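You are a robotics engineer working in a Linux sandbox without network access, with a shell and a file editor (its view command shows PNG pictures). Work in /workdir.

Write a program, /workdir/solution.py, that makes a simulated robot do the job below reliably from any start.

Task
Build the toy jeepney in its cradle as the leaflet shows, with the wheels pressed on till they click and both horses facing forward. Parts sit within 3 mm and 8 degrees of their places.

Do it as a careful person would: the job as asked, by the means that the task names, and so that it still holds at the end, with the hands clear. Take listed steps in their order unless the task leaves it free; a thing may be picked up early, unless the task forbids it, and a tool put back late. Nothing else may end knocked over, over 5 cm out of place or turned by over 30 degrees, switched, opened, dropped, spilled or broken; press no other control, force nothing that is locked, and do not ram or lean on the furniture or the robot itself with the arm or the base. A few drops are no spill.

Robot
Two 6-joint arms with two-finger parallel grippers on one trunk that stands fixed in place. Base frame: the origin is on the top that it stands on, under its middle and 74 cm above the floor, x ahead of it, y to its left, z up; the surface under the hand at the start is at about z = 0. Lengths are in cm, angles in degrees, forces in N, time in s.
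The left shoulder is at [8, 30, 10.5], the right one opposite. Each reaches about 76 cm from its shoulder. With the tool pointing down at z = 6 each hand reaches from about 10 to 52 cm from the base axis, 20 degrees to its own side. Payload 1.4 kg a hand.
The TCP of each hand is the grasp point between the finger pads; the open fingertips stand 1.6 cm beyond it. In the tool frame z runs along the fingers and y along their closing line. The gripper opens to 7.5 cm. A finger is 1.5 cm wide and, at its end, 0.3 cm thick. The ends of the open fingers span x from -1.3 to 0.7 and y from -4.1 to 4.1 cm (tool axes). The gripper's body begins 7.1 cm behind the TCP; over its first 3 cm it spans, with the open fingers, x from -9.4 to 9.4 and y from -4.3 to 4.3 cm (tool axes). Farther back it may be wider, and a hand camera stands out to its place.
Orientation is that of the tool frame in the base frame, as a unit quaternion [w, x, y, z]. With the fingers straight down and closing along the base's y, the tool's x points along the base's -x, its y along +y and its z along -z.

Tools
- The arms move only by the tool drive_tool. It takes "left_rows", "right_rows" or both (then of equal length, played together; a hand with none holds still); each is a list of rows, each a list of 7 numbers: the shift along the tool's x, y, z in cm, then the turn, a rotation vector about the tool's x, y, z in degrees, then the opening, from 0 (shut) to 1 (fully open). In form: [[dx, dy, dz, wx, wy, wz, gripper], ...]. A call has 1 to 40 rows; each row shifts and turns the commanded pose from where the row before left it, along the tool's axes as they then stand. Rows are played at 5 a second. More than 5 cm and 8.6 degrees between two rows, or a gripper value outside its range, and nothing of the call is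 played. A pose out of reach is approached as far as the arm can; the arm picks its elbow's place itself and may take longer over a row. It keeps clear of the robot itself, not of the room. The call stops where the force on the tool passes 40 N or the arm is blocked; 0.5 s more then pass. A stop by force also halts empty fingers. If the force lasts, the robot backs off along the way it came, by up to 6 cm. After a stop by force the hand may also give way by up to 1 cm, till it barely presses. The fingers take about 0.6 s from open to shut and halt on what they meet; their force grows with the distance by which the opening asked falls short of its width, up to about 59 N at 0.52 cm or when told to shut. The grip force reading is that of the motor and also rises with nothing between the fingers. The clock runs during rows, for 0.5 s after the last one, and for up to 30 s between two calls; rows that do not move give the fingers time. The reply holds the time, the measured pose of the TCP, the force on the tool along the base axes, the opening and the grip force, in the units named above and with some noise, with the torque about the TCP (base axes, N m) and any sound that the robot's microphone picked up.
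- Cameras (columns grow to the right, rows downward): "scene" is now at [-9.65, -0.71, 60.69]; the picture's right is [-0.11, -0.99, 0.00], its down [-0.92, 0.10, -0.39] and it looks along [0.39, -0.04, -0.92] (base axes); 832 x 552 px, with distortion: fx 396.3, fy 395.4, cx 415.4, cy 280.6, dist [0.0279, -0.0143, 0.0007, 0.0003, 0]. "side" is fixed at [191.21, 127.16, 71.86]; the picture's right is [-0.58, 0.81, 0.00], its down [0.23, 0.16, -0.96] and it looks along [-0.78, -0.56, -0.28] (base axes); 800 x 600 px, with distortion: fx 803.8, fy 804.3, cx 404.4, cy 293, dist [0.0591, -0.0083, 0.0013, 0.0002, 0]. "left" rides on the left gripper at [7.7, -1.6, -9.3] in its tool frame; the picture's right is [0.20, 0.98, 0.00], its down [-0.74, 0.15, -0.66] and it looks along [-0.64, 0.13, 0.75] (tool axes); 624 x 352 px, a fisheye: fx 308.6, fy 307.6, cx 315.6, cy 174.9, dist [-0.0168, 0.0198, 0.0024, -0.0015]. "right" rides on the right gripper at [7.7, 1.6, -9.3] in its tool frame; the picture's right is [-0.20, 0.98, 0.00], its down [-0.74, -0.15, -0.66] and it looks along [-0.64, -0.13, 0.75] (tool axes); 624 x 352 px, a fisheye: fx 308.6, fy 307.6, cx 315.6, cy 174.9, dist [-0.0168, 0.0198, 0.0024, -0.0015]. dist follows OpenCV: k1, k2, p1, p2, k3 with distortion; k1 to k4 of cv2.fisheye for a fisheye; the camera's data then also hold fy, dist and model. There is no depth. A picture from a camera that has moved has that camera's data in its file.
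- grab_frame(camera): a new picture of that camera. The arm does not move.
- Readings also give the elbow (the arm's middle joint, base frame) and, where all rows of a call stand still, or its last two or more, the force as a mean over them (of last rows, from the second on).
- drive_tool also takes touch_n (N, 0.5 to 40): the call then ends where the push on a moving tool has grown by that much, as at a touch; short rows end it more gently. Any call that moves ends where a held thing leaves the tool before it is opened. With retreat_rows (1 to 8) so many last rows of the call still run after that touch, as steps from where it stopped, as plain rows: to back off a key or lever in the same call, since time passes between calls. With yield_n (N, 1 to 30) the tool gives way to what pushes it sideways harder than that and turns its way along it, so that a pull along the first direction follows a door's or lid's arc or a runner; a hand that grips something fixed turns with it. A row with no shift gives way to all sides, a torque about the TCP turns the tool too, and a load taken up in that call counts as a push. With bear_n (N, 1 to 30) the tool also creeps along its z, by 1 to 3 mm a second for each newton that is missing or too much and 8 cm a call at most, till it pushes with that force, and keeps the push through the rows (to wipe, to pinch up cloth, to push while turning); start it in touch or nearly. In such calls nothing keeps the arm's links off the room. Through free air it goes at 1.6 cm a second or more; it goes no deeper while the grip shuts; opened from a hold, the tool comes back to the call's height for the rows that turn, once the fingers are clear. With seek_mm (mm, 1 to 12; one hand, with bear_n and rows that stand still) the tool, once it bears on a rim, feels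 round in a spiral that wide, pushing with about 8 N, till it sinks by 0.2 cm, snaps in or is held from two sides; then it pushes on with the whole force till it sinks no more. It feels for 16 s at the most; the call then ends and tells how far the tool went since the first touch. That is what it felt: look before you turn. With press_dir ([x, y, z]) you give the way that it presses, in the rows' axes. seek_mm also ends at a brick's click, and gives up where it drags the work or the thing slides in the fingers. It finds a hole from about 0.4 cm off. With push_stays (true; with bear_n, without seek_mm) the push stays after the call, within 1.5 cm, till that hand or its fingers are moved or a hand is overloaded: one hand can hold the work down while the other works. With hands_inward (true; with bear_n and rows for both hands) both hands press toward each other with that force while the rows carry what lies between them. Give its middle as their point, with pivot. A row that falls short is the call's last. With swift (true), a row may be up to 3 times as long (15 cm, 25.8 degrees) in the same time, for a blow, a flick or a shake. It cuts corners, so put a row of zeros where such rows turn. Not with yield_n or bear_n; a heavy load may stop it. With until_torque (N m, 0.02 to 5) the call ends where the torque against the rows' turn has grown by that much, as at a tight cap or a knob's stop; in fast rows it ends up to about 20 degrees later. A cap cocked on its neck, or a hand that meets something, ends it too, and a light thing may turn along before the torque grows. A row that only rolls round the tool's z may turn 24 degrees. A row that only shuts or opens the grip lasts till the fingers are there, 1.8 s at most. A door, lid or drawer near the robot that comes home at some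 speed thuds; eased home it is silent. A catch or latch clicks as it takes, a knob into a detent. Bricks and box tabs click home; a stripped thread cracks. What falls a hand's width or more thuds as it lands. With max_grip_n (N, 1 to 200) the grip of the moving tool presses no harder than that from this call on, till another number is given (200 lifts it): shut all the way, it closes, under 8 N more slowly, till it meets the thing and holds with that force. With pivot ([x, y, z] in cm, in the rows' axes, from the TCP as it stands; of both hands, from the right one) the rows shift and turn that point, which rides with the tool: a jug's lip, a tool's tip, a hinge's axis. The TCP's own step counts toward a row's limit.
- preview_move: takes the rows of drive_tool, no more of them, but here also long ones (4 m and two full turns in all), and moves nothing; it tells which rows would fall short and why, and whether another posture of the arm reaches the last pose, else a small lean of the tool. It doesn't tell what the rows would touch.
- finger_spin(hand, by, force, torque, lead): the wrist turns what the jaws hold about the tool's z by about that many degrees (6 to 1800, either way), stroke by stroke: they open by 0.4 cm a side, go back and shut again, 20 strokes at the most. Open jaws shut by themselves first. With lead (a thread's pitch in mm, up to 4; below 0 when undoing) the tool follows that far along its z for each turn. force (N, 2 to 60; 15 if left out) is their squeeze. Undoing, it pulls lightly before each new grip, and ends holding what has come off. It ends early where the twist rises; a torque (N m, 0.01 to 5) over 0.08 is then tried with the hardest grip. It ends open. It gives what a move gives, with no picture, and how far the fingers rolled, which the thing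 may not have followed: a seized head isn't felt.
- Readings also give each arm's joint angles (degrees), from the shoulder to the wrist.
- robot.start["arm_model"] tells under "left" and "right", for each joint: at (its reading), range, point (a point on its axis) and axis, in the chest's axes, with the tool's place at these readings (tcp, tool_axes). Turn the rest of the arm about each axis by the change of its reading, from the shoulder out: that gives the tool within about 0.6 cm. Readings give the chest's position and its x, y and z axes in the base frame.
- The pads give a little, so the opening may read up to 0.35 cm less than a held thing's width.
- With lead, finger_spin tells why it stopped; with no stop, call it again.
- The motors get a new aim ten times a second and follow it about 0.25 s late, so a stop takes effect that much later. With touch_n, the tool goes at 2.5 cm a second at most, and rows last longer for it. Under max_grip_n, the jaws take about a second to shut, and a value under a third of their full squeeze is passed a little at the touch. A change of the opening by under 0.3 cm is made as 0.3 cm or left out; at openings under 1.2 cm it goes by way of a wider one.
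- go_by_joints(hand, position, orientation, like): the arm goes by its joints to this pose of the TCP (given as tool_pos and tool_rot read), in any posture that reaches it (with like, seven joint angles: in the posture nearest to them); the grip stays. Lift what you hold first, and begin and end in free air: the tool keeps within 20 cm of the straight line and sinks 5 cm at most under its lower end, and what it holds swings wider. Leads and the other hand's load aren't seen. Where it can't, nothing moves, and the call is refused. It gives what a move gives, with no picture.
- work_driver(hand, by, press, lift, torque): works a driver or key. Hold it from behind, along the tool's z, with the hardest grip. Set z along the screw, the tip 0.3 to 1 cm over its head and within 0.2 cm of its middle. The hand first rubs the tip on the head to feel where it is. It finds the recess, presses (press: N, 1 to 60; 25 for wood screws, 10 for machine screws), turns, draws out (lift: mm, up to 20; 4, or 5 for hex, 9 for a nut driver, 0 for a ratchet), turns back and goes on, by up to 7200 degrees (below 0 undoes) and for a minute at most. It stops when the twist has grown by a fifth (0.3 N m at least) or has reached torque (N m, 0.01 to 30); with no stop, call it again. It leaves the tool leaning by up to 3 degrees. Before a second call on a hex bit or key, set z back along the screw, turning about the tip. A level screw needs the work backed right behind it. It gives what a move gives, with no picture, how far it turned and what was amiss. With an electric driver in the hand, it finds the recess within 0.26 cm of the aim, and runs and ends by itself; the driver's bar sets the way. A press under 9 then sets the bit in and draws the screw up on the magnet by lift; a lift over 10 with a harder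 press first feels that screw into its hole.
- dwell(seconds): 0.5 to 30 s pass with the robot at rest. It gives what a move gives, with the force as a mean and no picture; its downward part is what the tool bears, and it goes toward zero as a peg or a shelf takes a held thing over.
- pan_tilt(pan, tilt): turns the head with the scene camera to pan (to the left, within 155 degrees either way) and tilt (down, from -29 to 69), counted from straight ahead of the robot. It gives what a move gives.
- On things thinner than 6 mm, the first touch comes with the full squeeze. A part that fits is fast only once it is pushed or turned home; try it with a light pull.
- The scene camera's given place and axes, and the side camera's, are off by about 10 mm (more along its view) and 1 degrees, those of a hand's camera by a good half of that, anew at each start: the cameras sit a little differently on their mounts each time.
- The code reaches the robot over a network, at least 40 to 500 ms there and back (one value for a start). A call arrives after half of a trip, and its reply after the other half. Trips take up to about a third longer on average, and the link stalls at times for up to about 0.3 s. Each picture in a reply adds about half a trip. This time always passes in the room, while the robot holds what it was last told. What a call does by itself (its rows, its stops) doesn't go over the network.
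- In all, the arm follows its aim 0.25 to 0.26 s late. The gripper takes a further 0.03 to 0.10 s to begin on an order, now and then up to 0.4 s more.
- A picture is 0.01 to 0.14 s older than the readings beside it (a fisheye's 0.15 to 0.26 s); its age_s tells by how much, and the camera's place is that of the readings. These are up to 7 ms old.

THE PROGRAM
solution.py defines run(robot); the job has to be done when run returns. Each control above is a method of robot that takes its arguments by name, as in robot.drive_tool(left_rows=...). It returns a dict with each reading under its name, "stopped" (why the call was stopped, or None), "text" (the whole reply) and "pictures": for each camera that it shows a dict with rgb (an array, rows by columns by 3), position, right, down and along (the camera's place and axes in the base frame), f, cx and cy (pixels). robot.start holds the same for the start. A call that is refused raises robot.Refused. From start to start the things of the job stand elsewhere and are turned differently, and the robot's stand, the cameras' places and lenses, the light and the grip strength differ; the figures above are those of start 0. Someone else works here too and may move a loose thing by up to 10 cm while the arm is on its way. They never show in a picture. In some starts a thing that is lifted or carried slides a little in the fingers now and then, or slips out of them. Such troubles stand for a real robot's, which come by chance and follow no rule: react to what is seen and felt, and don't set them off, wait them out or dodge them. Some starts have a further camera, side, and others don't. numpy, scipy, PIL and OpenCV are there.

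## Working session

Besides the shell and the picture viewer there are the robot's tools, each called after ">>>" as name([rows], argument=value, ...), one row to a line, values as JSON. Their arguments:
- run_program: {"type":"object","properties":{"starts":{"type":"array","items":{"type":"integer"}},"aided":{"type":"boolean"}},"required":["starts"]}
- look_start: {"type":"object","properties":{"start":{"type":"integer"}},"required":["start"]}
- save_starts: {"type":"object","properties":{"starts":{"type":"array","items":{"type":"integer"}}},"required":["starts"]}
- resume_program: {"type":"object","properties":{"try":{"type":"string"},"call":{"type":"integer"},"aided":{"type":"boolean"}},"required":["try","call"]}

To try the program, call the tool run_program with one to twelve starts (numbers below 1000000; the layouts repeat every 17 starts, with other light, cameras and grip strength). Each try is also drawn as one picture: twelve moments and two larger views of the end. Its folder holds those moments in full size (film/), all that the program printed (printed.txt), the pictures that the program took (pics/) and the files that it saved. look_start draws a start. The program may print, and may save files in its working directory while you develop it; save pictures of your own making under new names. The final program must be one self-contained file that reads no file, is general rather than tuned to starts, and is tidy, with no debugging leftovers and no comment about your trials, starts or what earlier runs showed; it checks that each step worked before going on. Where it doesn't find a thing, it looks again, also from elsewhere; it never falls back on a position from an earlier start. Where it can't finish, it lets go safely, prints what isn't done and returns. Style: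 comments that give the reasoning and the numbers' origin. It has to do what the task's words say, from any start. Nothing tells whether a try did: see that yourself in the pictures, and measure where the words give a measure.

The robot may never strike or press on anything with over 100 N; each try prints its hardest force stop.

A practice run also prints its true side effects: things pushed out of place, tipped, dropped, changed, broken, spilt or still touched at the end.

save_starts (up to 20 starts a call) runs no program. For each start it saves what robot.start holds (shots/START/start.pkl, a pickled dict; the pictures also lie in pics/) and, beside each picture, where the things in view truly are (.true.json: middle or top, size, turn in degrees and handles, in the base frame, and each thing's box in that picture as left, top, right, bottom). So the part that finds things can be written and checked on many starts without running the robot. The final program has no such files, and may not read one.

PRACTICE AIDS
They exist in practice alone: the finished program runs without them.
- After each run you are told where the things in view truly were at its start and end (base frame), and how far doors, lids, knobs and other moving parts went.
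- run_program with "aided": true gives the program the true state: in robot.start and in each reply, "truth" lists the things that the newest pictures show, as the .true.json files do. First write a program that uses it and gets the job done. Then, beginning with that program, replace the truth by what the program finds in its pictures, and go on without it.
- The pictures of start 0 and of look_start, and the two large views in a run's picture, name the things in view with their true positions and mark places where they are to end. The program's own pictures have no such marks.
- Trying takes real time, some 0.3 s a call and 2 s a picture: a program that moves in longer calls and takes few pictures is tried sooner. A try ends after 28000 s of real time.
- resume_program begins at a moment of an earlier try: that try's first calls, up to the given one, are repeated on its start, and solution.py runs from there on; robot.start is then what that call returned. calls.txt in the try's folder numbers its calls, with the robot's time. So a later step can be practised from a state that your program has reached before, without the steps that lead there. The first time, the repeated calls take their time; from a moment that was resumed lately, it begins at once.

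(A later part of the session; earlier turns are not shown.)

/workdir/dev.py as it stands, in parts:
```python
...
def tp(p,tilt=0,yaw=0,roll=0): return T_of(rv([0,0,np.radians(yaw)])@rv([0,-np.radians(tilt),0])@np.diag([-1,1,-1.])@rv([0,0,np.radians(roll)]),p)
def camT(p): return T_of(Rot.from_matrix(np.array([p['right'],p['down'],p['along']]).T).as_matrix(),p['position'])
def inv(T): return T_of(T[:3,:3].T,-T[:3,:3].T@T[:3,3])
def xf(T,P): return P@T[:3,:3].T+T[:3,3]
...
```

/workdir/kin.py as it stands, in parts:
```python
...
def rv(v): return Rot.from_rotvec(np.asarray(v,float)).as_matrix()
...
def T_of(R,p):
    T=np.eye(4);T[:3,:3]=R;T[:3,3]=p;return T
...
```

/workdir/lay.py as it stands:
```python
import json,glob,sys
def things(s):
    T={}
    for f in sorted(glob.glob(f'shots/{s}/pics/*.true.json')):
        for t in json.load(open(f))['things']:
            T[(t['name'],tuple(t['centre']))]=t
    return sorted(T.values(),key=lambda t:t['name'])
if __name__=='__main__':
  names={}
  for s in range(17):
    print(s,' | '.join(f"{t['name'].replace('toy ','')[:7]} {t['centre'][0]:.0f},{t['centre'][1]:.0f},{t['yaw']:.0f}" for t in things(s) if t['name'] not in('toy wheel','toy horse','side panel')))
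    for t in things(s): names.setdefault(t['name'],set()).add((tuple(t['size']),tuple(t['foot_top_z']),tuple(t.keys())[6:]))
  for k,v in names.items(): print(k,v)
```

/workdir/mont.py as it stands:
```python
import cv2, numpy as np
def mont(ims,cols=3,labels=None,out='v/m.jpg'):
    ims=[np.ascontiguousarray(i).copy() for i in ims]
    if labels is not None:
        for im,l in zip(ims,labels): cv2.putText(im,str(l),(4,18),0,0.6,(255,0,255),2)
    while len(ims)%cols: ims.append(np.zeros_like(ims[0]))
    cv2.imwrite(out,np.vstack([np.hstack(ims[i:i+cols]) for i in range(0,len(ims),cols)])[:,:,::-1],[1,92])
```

View /workdir/v/m.jpg

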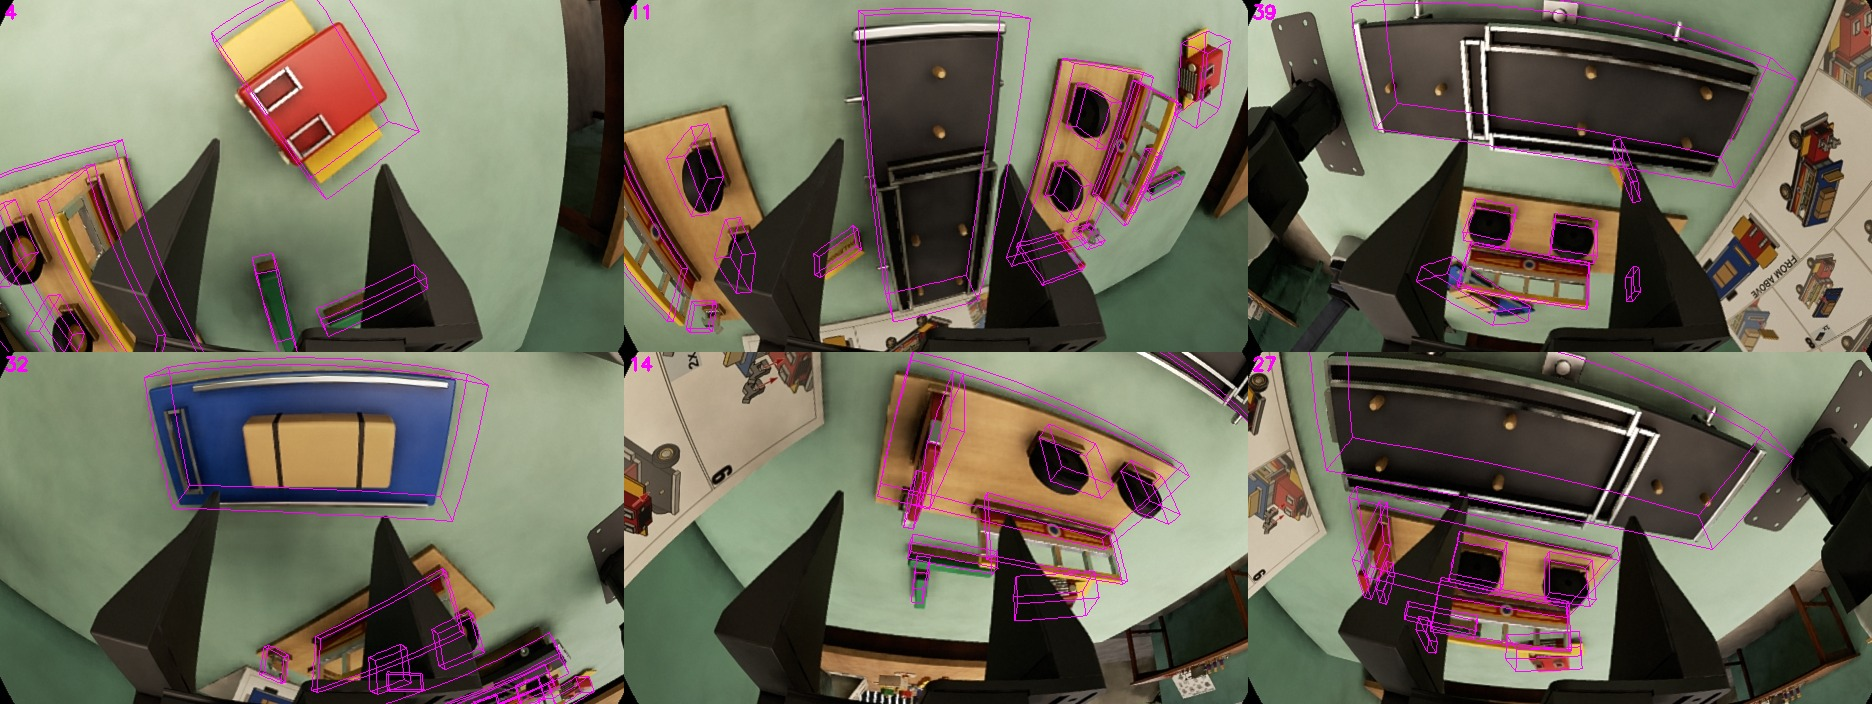

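```bash
cd /workdir; cat > rect.py <<'E'
from dev import *
from mont import *
from lay import things
def proj(p,Pc):
    r=np.hypot(Pc[...,0],Pc[...,1])+1e-9; th=np.arctan2(r,Pc[...,2]); k=p['dist']; t2=th*th
    d=th*(1+t2*(k[0]+t2*(k[1]+t2*(k[2]+t2*k[3]))))/r
    return np.stack([p['f']*d*Pc[...,0]+p['cx'],p['fy']*d*Pc[...,1]+p['cy']],-1)
def rect(p,Tc,To,ax,val,u,v,s=30,gam=0.7,grid=1):
    # plane ax=val in object frame To; u,v ranges for the two other axes (v drawn upward)
    a,b=[i for i in range(3) if i!=ax]
    U,V=np.meshgrid(np.arange(u[0],u[1],1/s),np.arange(v[1],v[0],-1/s))
    P=np.zeros(U.shape+(3,));P[...,ax]=val;P[...,a]=U;P[...,b]=V
    px=proj(p,xf(inv(Tc)@To,P)).astype(np.float32)
    im=cv2.remap((255*(p['rgb']/255.)**gam).astype(np.uint8),px[...,0],px[...,1],cv2.INTER_CUBIC)
    for x in range(int(np.ceil(u[0])),int(u[1])+1,grid):
        for y in range(int(np.ceil(v[0])),int(v[1])+1,grid):
            c=(int(round((x-u[0])*s)),int(round((v[1]-y)*s)))
            cv2.drawMarker(im,c,(255,0,255) if x%5==0 or y%5==0 else (0,255,255),0,5)
            if y==int(np.ceil(v[0])): cv2.putText(im,str(x),(c[0]-6,im.shape[0]-3),0,.4,(0,0,255))
            if x==int(np.ceil(u[0])): cv2.putText(im,str(y),(1,c[1]+4),0,.4,(0,0,255))
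    return im
def Tz(x,y,yaw,z=0): return T_of(rv([0,0,np.radians(yaw)]),[x,y,z])
E
python3 -c "
from rect import *
L=pickle.load(open('runs/004_start10/log.pkl','rb'))
def R(i,*a,**k):
    p=L[i][1]['pictures']['left']; return rect(p,camT(p),*a,**k)
C=Tz(31.1,35,0)
mont([R(39,C,2,4.6,(-15,15),(-6.5,6.5)),R(27,C,2,4.6,(-15,15),(-6.5,6.5)),R(29,C,1,-4.5,(-15,15),(-3,10)),R(34,C,1,-4.5,(-15,15),(-3,10)),R(32,Tz(21.6,-5.1,132),2,1.2,(-15,15),(-6.5,6.5)),R(44,Tz(21.6,-5.1,132),1,-4.3,(-15,15),(-3,10))],2)
"
```

```text
(no output)
```

View /workdir/v/m.jpg

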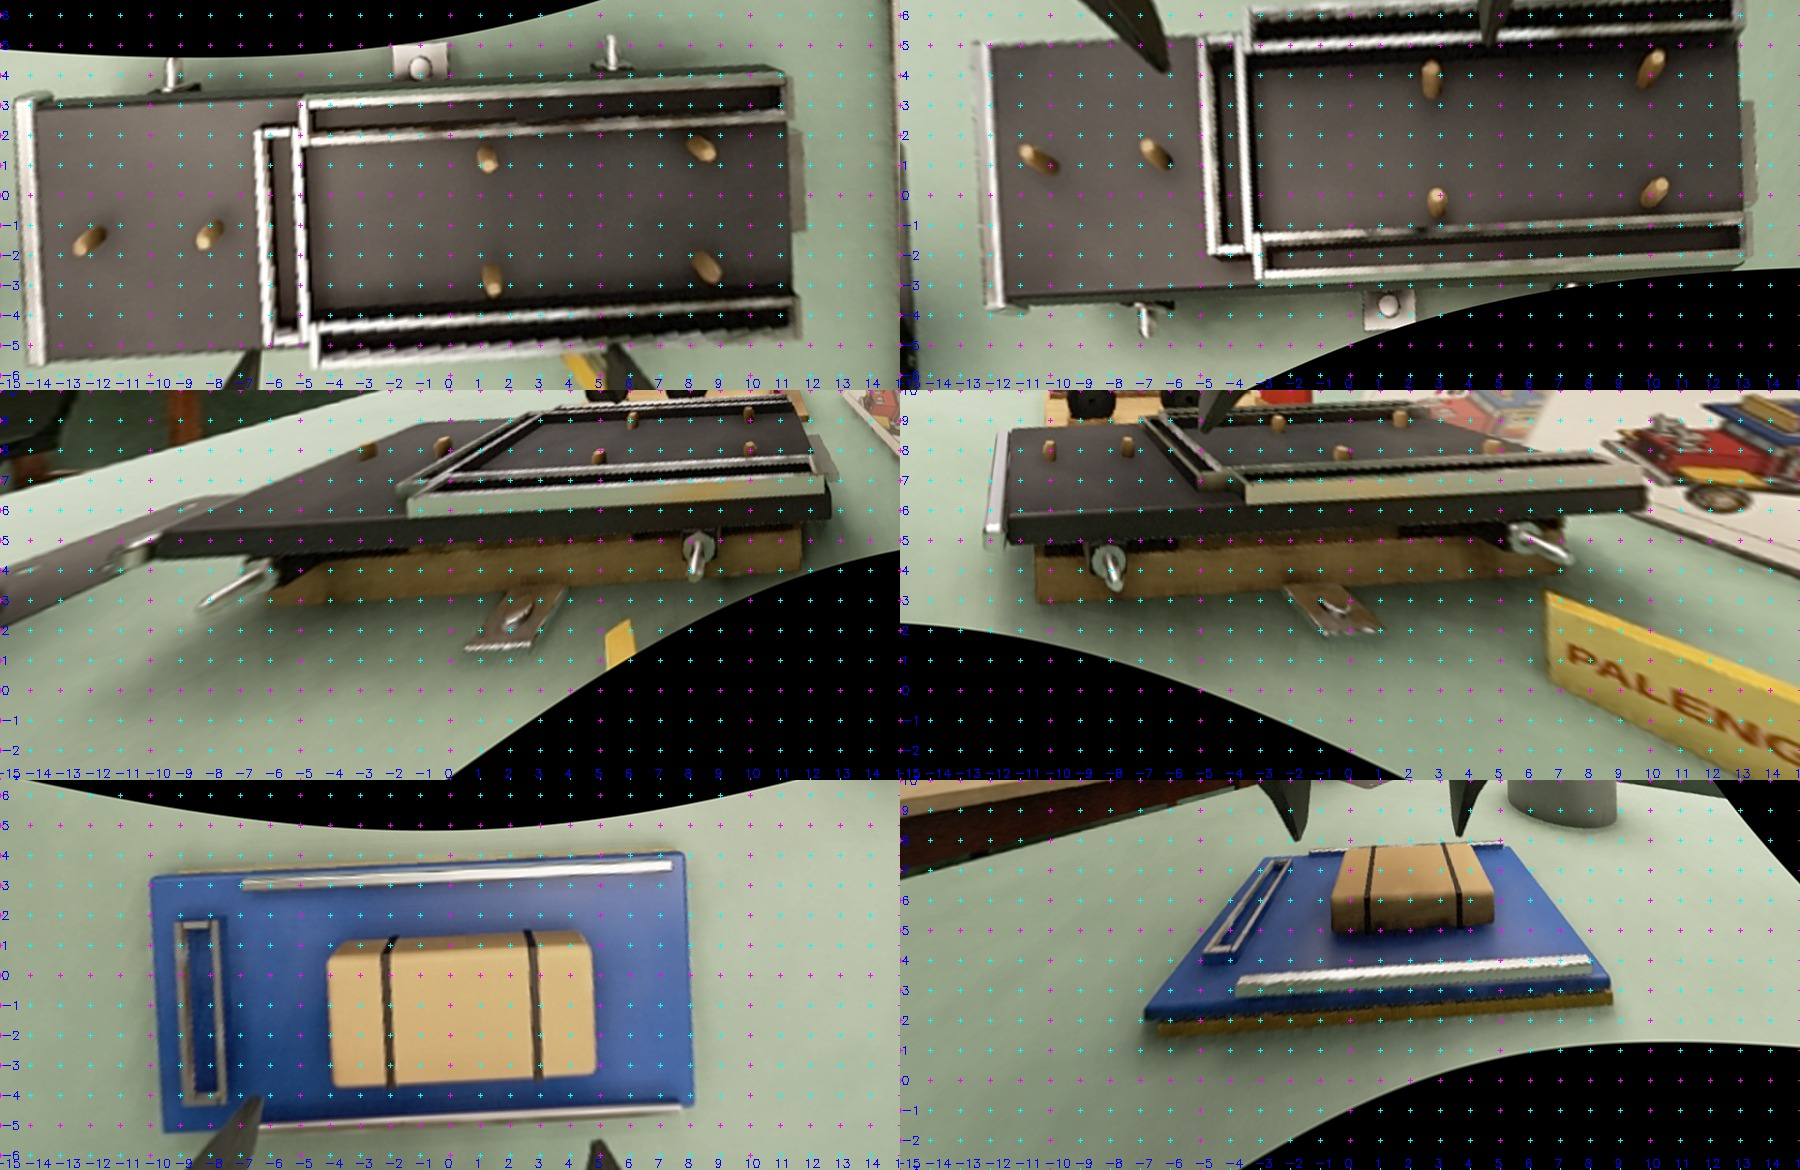

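```bash
cd /workdir; python3 -c "
import pickle,numpy as np,cv2
for s in range(17):
    d=pickle.load(open(f'shots/{s}/start.pkl','rb')); o=f'{s:2d}'
    for c in ['left','right','scene']:
        im=d['pictures'][c]['rgb'].astype(float); g=cv2.GaussianBlur(im,(0,0),2)
        m=(g[...,1]>g[...,0]*1.02)&(g[...,1]>70)
        m&=g[...,1]>np.percentile(g[...,1][m],60)
        t=np.median(g[m],0); n=np.median(np.abs(im-g)[m])*1.48
        o+=f' | {t.round().astype(int)} {t[0]/t[1]:.2f} {t[2]/t[1]:.2f} n{n:.1f}'
    print(o, d['pictures']['left']['cx'], d['pictures']['left']['dist'][0], round(d['pictures']['left']['age_s'],2))
L=pickle.load(open('runs/004_start10/log.pkl','rb'))
def px(i,x,y): 
    c=L[i][1]['pictures']['left']['rgb'][y-1:y+2,x-1:x+2].reshape(-1,3).mean(0); h=cv2.cvtColor((c/255).astype(np.float32)[None,None],cv2.COLOR_RGB2HSV)[0,0]; return c.round().astype(int),h.round(2)
for n,a in dict(red=(4,330,70),red2=(0,330,100),red3=(0,320,62),yel=(4,260,40),yel2=(0,280,35),sign=(30,260,75),blue=(32,220,90),blue2=(44,220,90),lug=(32,320,100),board=(14,370,70),board2=(42,200,40),green=(1,288,100),bwood=(1,290,48),plate=(39,300,100),plate2=(29,300,110),tyre=(48,260,130),table=(4,450,100),table2=(30,330,60),peg=(39,343,73),fing=(4,160,230)).items(): print(n,*px(*a))
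"
```

```text
 0 | [196 210 193] 0.93 0.92 n2.1 | [124 152 131] 0.82 0.86 n1.5 | [170 180 157] 0.95 0.87 n0.9 315.6 -0.0168 0.21
 1 | [151 170 153] 0.89 0.90 n1.1 | [148 168 152] 0.88 0.90 n1.7 | [204 226 215] 0.90 0.95 n0.9 315.6 -0.0168 0.22
 2 | [186 204 183] 0.91 0.90 n0.8 | [139 158 127] 0.89 0.81 n2.4 | [125 158 129] 0.79 0.82 n1.9 315.6 -0.0168 0.18
 3 | [219 240 227] 0.91 0.94 n1.8 | [155 179 154] 0.87 0.86 n0.9 | [158 183 166] 0.86 0.91 n2.1 315.6 -0.0168 0.17
 4 | [177 195 173] 0.91 0.89 n0.8 | [144 155 125] 0.92 0.81 n0.7 | [157 179 159] 0.88 0.89 n2.6 315.6 -0.0168 0.18
 5 | [186 205 185] 0.91 0.90 n2.2 | [144 167 138] 0.86 0.83 n1.2 | [133 159 134] 0.84 0.84 n3.5 315.6 -0.0168 0.17
 6 | [182 200 185] 0.91 0.92 n1.6 | [156 170 156] 0.92 0.92 n2.4 | [149 177 155] 0.84 0.87 n2.7 315.6 -0.0168 0.19
 7 | [221 228 197] 0.97 0.87 n0.7 | [170 181 152] 0.94 0.84 n0.9 | [207 224 202] 0.92 0.90 n1.7 315.6 -0.0168 0.23
 8 | [190 202 185] 0.94 0.91 n1.3 | [137 164 142] 0.83 0.87 n1.8 | [208 226 210] 0.92 0.93 n2.3 315.6 -0.0168 0.22
 9 | [197 216 194] 0.91 0.90 n2.5 | [138 164 140] 0.84 0.85 n0.8 | [128 149 125] 0.86 0.84 n1.4 315.6 -0.0168 0.26
10 | [179 191 165] 0.94 0.86 n0.8 | [145 159 128] 0.91 0.80 n0.9 | [169 190 168] 0.89 0.89 n1.5 315.6 -0.0168 0.21
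11 | [206 231 219] 0.89 0.95 n1.9 | [167 201 188] 0.83 0.94 n1.0 | [152 179 171] 0.85 0.95 n2.2 315.6 -0.0168 0.2
12 | [153 176 143] 0.87 0.81 n1.8 | [158 174 137] 0.91 0.79 n1.4 | [204 220 198] 0.93 0.90 n0.9 315.6 -0.0168 0.23
13 | [209 218 190] 0.96 0.87 n1.9 | [163 183 154] 0.89 0.84 n0.8 | [190 208 191] 0.92 0.92 n2.5 315.6 -0.0168 0.19
14 | [192 208 193] 0.93 0.93 n1.2 | [125 155 138] 0.81 0.89 n1.0 | [135 160 144] 0.84 0.90 n2.9 315.6 -0.0168 0.2
15 | [168 196 184] 0.86 0.94 n0.8 | [126 150 132] 0.84 0.88 n1.6 | [136 162 142] 0.84 0.88 n2.0 315.6 -0.0168 0.21
16 | [185 197 177] 0.94 0.90 n0.7 | [142 153 129] 0.93 0.84 n2.6 | [202 212 187] 0.95 0.88 n1.3 315.6 -0.0168 0.2
red [216  92  77] [6.43 0.64 0.85]
red2 [180  27  16] [3.75 0.91 0.71]
red3 [142  29   5] [10.28  0.96  0.56]
yel [247 215 127] [44.32  0.49  0.97]
yel2 [229 180  38] [44.58  0.83  0.9 ]
sign [71 70 43] [57.84  0.39  0.28]
blue [ 30  53 105] [221.18   0.72   0.41]
blue2 [108  78  41] [32.98  0.62  0.42]
lug [193 154  91] [36.78  0.53  0.76]
board [205 164 105] [35.14  0.49  0.8 ]
board2 [190 143  89] [32.41  0.53  0.74]
green [23 69 33] [133.11   0.67   0.27]
bwood [87 61 28] [33.81  0.67  0.34]
plate [67 59 52] [28.03  0.23  0.26]
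plate2 [49 44 39] [28.04  0.21  0.19]
tyre [3 3 2] [7.8e+01 3.8e-01 1.0e-02]
table [171 185 155] [87.54  0.16  0.73]
table2 [110 125  95] [90.    0.24  0.49]
peg [169 134  85] [35.19  0.5   0.66]
fing [58 52 43] [37.1   0.25  0.23]
```

```bash
cd /workdir; mkdir -p src; cat > src/a_geom.py <<'E'
import itertools

import cv2
import numpy as np
from scipy.spatial.transform import Rotation

# ----------------------------------------------------------------------------------------------
# Poses are 4 x 4 matrices; lengths are in cm and angles in radians unless a name says degrees.
# ----------------------------------------------------------------------------------------------
DEG = np.pi / 180
UP = np.array([0.0, 0.0, 1.0])


def rot(v):
    return cv2.Rodrigues(np.asarray(v, float))[0]


def rotvec(R):
    return Rotation.from_matrix(R).as_rotvec()


def pose(R=None, p=(0, 0, 0)):
    T = np.eye(4)
    if R is not None:
        T[:3, :3] = R
    T[:3, 3] = p
    return T


def shift(x, y=None, z=None):
    return pose(None, x if y is None else (x, y, z))


def flat(x, y, yaw, z=0.0):
    return pose(rot([0, 0, yaw]), (x, y, z))


def inv(T):
    return pose(T[:3, :3].T, -T[:3, :3].T @ T[:3, 3])


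def apply(T, P):
    return np.asarray(P) @ T[:3, :3].T + T[:3, 3]


def twist(d):
    """The pose for a small step d = (shift, rotation vector)."""
    return pose(rot(d[3:]), d[:3])


def untwist(T):
    return np.r_[T[:3, 3], rotvec(T[:3, :3])]


def yaw_of(T):
    return np.arctan2(T[1, 0] - T[0, 1], T[0, 0] + T[1, 1])


def unit(v):
    return v / (np.linalg.norm(v, axis=-1, keepdims=True) + 1e-12)


# ----------------------------------------------------------------------------------------------
# Shapes: every thing is a union of convex solids, each with a colour class.
# ----------------------------------------------------------------------------------------------
TABLE, BLACK, CHROME, WOOD, RED, YELLOW, BLUE, GREEN, ANY, FINGER = range(10)


def prism(outline, axis, lo, hi, colour, far=None, smooth=False):
    """An outline in the two other axes, drawn out along `axis`; `far` is its shape at `hi`."""
    rings = [np.insert(np.array(o, float), axis, v, axis=1)
             for o, v in ((outline, lo), (outline if far is None else far, hi))]
    return rings[0], rings[1], colour, smooth


def box(x0, x1, y0, y1, z0, z1, colour):
    return prism([(x0, y0), (x1, y0), (x1, y1), (x0, y1)], 2, z0, z1, colour)


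def rod(centre, radius, axis, lo, hi, colour, far=None, sides=12):
    a = (np.arange(sides) + 0.5) * 2 * np.pi / sides
    ring = np.c_[np.cos(a), np.sin(a)] / np.sqrt(np.cos(np.pi / sides))
    return prism(centre + radius * ring, axis, lo, hi, colour,
                 centre + (far or radius) * ring, smooth=True)


def socket(x, y, half_x, half_y, wall, z0, z1, colour):
    """Four walls round an opening of the given half sizes."""
    X, Y = half_x + wall, half_y + wall
    return [box(x - X, x + X, y + s * half_y, y + s * Y, z0, z1, colour) for s in (-1, 1)] + \
           [box(x + s * half_x, x + s * X, y - half_y, y + half_y, z0, z1, colour) for s in (-1, 1)]


class Shape:
    """The faces of some solids, for casting rays, and their edges, for matching with pictures."""

    def __init__(self, solids):
        self.solids = solids
        normals, offsets, colours, first, edges = [], [], [], [], []
        for index, (a, b, colour, smooth) in enumerate(solids):
            n, k = len(a), sum(map(len, normals))
            a1, b1 = np.roll(a, -1, 0), np.roll(b, -1, 0)
            N = unit(np.vstack([np.cross(b1 - a, b - a1), np.cross(a, a1).sum(0), np.cross(b, b1).sum(0)]))
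            on = np.vstack([(a + a1 + b + b1) / 4, a.mean(0), b.mean(0)])
            N *= np.sign(((on - (a + b).mean(0) / 2) * N).sum(1))[:, None]
            normals.append(N)
            offsets.append((N * on).sum(1))
            colours += [colour] * (n + 2)
            first.append(k)
            for i in range(n):
                edges += [(a[i], a1[i], k + i, k + n, False, index), (b[i], b1[i], k + i, k + n + 1, False, index),
                          (a[i], b[i], k + i, k + (i - 1) % n, smooth, index)]
        self.normal, self.offset = np.vstack(normals), np.concatenate(offsets)
        self.colour, self.first = np.array(colours), np.array(first + [len(colours)])
        self.a, self.b, self.face1, self.face2, self.smooth, self.owner = map(np.array, zip(*edges))
        corners = [np.vstack(s[:2]) for s in solids]
        self.lo, self.hi = np.array([c.min(0) for c in corners]), np.array([c.max(0) for c in corners])
        self.centre = (self.lo.min(0) + self.hi.max(0)) / 2
        self.radius = np.linalg.norm(self.hi.max(0) - self.centre)

    def cast(self, eye, rays):
        """Distance to the first face that each unit ray meets (inf for none), and that face."""
        depth, face = np.full(len(rays), np.inf), np.zeros(len(rays), int)
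        step = 1 / (rays.T + 1e-12)
        near, far = np.zeros((len(self.lo), len(rays))), np.inf
        for k in range(3):
            t0, t1 = np.outer(self.lo[:, k] - eye[k], step[k]), np.outer(self.hi[:, k] - eye[k], step[k])
            near, far = np.maximum(near, np.minimum(t0, t1)), np.minimum(far, np.maximum(t0, t1))
        in_bounds = near <= far
        for s in np.flatnonzero(in_bounds.any(1)):
            i, f = np.flatnonzero(in_bounds[s]), slice(self.first[s], self.first[s + 1])
            slope = rays[i] @ self.normal[f].T + 1e-12
            t = (self.offset[f] - self.normal[f] @ eye) / slope
            entries = np.where(slope < 0, t, -np.inf)
            entry = entries.max(1)
            hit = (entry < np.where(slope > 0, t, np.inf).min(1)) & (entry > 0) & (entry < depth[i])
            depth[i[hit]], face[i[hit]] = entry[hit], entries[hit].argmax(1) + self.first[s]
        return depth, face
E
cat > vis0.py <<'E'
# calibration-time vision core
exec(open('/workdir/src/a_geom.py').read())
class View:
    def __init__(s,p,white=None):
        s.p=p; s.rgb=p['rgb']; s.h,s.w=s.rgb.shape[:2]
        s.T=pose(Rotation.from_matrix(np.array([p['right'],p['down'],p['along']]).T).as_matrix(),p['position'])
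        s.f=np.array([p['f'],p['fy']]); s.c=np.array([p['cx'],p['cy']]); s.k=np.array(p['dist'])
        im=s.rgb.astype(np.float32); g=cv2.GaussianBlur(im,(0,0),2)[::4,::4]
        m=(g[...,1]>g[...,0]*1.02)&(g[...,1]>70)&(g[...,1]<g[...,0]*1.3)
        m&=g[...,1]>=np.percentile(g[...,1][m],60)
        t=np.median(g[m],0)
        s.im=im*np.float32(200/t[1])*np.float32(np.array([.91,1,.9])/np.array([.93,1,.87]))
        s.like=classes(s.im)
    def project(s,P):
        r=np.hypot(P[...,0],P[...,1])+1e-9; th=np.arctan2(r,P[...,2]); k=s.k; t2=th*th
        return (th*(1+t2*(k[0]+t2*(k[1]+t2*(k[2]+t2*k[3]))))/r)[...,None]*P[...,:2]*s.f+s.c
    def rays(s,px):
        u=(px-s.c)/s.f; d=np.linalg.norm(u,axis=-1)+1e-9; th=d; k=s.k
        for _ in range(3):
            t2=th*th; th=d/(1+t2*(k[0]+t2*(k[1]+t2*(k[2]+t2*k[3]))))
        return np.concatenate([u*(np.sin(th)/d)[...,None],np.cos(th)[...,None]],-1)
def classes(im):
    hsv=cv2.cvtColor(cv2.GaussianBlur(im,(0,0),0.6)+np.float32(4),cv2.COLOR_RGB2HSV); H,S,V=hsv[...,0],hsv[...,1],hsv[...,2]
    up=lambda x,a,b: np.clip((x-a)/(b-a),0,1)
    hue=lambda c,a,b: up(np.abs((H-c+180)%360-180),b,a)
    L=np.zeros(im.shape[:2]+(10,),np.float32)
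    L[...,TABLE]=hue(120,45,70)*up(S,.5,.35)*up(V,45,90)
    L[...,BLACK]=up(V,135,85)*up(S*V,32,18)
    L[...,FINGER]=L[...,BLACK]
    L[...,CHROME]=0.25+0.45*up(V,60,130)*up(S,.5,.25)
    L[...,WOOD]=hue(34,7,16)*up(S,.22,.38)*up(V,25,50)*up(S,.95,.75)
    L[...,RED]=hue(2,12,22)*up(S,.25,.45)*up(V,25,50)
    L[...,YELLOW]=hue(48,7,14)*up(S,.28,.45)*up(V,35,70)
    L[...,BLUE]=hue(222,20,35)*up(S,.15,.35)*up(V,15,35)
    L[...,GREEN]=hue(140,20,35)*up(S,.3,.48)*up(V,15,35)
    L[...,ANY]=0.5
    return L
def cast(scene,view,px):
    """scene: list of (shape, pose in camera frame)"""
    rays=view.rays(px); n=len(rays); depth=np.full(n,np.inf); who=np.full(n,-1); col=np.full(n,TABLE); nor=np.zeros((n,3))
    for j,(sh,T) in enumerate(scene):
        c=apply(T,sh.centre); al=rays@c
        i=np.flatnonzero((c@c-al*al<sh.radius**2)&(al>-sh.radius))
        if not len(i): continue
        d,f=sh.cast(inv(T)[:3,3],rays[i]@T[:3,:3]); m=d<depth[i]; i=i[m]; f=f[m]
        depth[i]=d[m]; who[i]=j; col[i]=sh.colour[f]; nor[i]=sh.normal[f]@T[:3,:3].T
    return depth,who,col,nor
class S: pass
def samples(scene,view,j,gap=4.0):
    sh,T=scene[j]; eye=inv(T)[:3,3]
    front=sh.normal@eye>sh.offset; f1,f2=front[sh.face1],front[sh.face2]
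    e=np.flatnonzero(np.where(sh.smooth,f1!=f2,f1|f2))
    A,B=apply(T,sh.a[e]),apply(T,sh.b[e])
    ln=np.linalg.norm(unit(A)-unit(B),axis=1)*view.f[0]
    n=np.floor(ln/gap+np.random.default_rng(0).uniform(0,1,len(e))).astype(int)
    k=np.repeat(np.arange(len(e)),n); t=(np.arange(n.sum())-np.repeat(np.cumsum(n)-n,n)+.5)/n[k]
    P=A[k]+(B-A)[k]*t[:,None]; px=view.project(P); tan=unit(view.project(P+unit(B-A)[k]*.01)-px)
    m=(P[:,2]>1)&(px>5).all(1)&(px<[view.w-6,view.h-6]).all(1)&(np.linalg.norm(px-view.c,axis=1)<325)
    k,t,P,px,tan=k[m],t[m],P[m],px[m],tan[m]; nr=tan@np.array([[0,1.],[-1,0]])
    d,w,c,N=[x.reshape(2,len(px),*x.shape[1:]) for x in cast(scene,view,np.vstack([px-.7*nr,px+.7*nr]))]
    dist=np.linalg.norm(P,axis=1)
    own=(w==j)&(np.abs(d-dist)<0.25)
    m=own.any(0)&(d.min(0)>dist-.25)&((c[0]!=c[1])|((N[0]*N[1]).sum(1)<.8)|(np.abs(np.minimum(d[0],99)-np.minimum(d[1],99))>.4))
    s=S(); s.e=e[k[m]]; s.t=t[m]; s.P=apply(inv(T),P[m]); s.px=px[m]; s.n=nr[m]; s.col=c[:,m]; s.who=w[:,m]; s.crease=(own.all(0)&(c[0]==c[1]))[m]
    return s
def lookup(img,px):
    return cv2.remap(img,px[...,0].astype(np.float32),px[...,1].astype(np.float32),cv2.INTER_LINEAR,borderMode=cv2.BORDER_REPLICATE)
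def like(view,px,col):
    x=np.clip(np.rint(px[...,0]).astype(int),0,view.w-1); y=np.clip(np.rint(px[...,1]).astype(int),0,view.h-1)
    return view.like[y,x,col]
def measure(view,s,px,R):
    o=np.arange(-R-1.5,R+1.51,.5); tan=s.n@np.array([[0,-1.],[1,0]])
    Q=px[:,None]+o[None,:,None]*s.n[:,None]
    I=sum(lookup(view.im,Q+a*tan[:,None]) for a in (-1.5,0,1.5))/3
    D=I[:,4:]-I[:,:-4]+I[:,3:-1]-I[:,1:-3]; g=np.linalg.norm(D,axis=2)/1.5; o=o[2:-2]; Q=Q[:,2:-2]
    a,b,c=g[:,:-2],g[:,1:-1],g[:,2:]; o=o[1:-1]; Q=Q[:,1:-1]; D=D[:,1:-1].sum(2)
    sub=o+.25*(a-c)/np.minimum(a-2*b+c,-1e-6)
    fit=like(view,Q-2*s.n[:,None],s.col[0][:,None])*like(view,Q+2*s.n[:,None],s.col[1][:,None])
    dark=np.isin(s.col,(BLACK,FINGER)); sign=(dark[0].astype(int)-dark[1])[:,None]
    sc=((b>=a)&(b>c))*b*b/(b*b+(20+.12*I[:,3:-3].mean(2))**2)*(.1+np.sqrt(fit))*np.where(sign*D<0,.1,1)
    i=(sc*np.exp(-.5*(o/(.7*R))**2)).argmax(1); r=np.arange(len(px))
    return np.clip(sub[r,i],-R,R),sc[r,i]
def jac(view,P,centre=0):
    """d pixel / d (shift, turn about centre), P in camera frame"""
    p0=view.project(P); Jp=np.stack([(view.project(P+1e-3*e)-p0)*1e3 for e in np.eye(3)],-1)
    return np.concatenate([Jp,np.cross((P-centre)[:,None],Jp)],-1)
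def draw(view,scene,js=None,scale=1,gam=.75,crop=None):
    im=cv2.resize((255*(view.rgb/255.)**gam).astype(np.uint8),None,fx=scale,fy=scale,interpolation=cv2.INTER_CUBIC)
    for j in (js if js is not None else range(len(scene))):
        s=samples(scene,view,j,3/scale)
        q=np.rint((s.px+.5)*scale-.5).astype(int); im[q[:,1],q[:,0]]=(255,0,255) if j%2 else (0,255,255)
    if crop: x,y,w,h=[int(c*scale) for c in crop]; im=im[y:y+h,x:x+w]
    return im
E
python3 -c "
from rect import *
L=pickle.load(open('runs/004_start10/log.pkl','rb'))
def R(i,*a,**k):
    p=L[i][1]['pictures']['left']; return rect(p,camT(p),*a,**k)
B=Tz(21.1,73.2,113);P=Tz(30.2,57.5,-3);W=Tz(43.3,49.7,-3)
a=[R(4,B,2,3.3,(-7,8),(-6.5,6.5)),R(36,B,0,-3.3,(-7,8),(-4,9)),R(6,W,0,-.35,(-7,8),(-3,10)),R(31,Tz(25.8,18.4,178),1,.7,(-11,4),(-4,9))]
b=[R(9,P,1,-.35,(-10,10),(-3,10)),R(7,P,1,-.35,(-10,10),(-3,10)),R(20,Tz(34,53.3,-93),2,1.5,(-10,10),(2,15))]
mont([np.hstack(a),np.hstack(b)],1)
"
```

```text
(no output)
```

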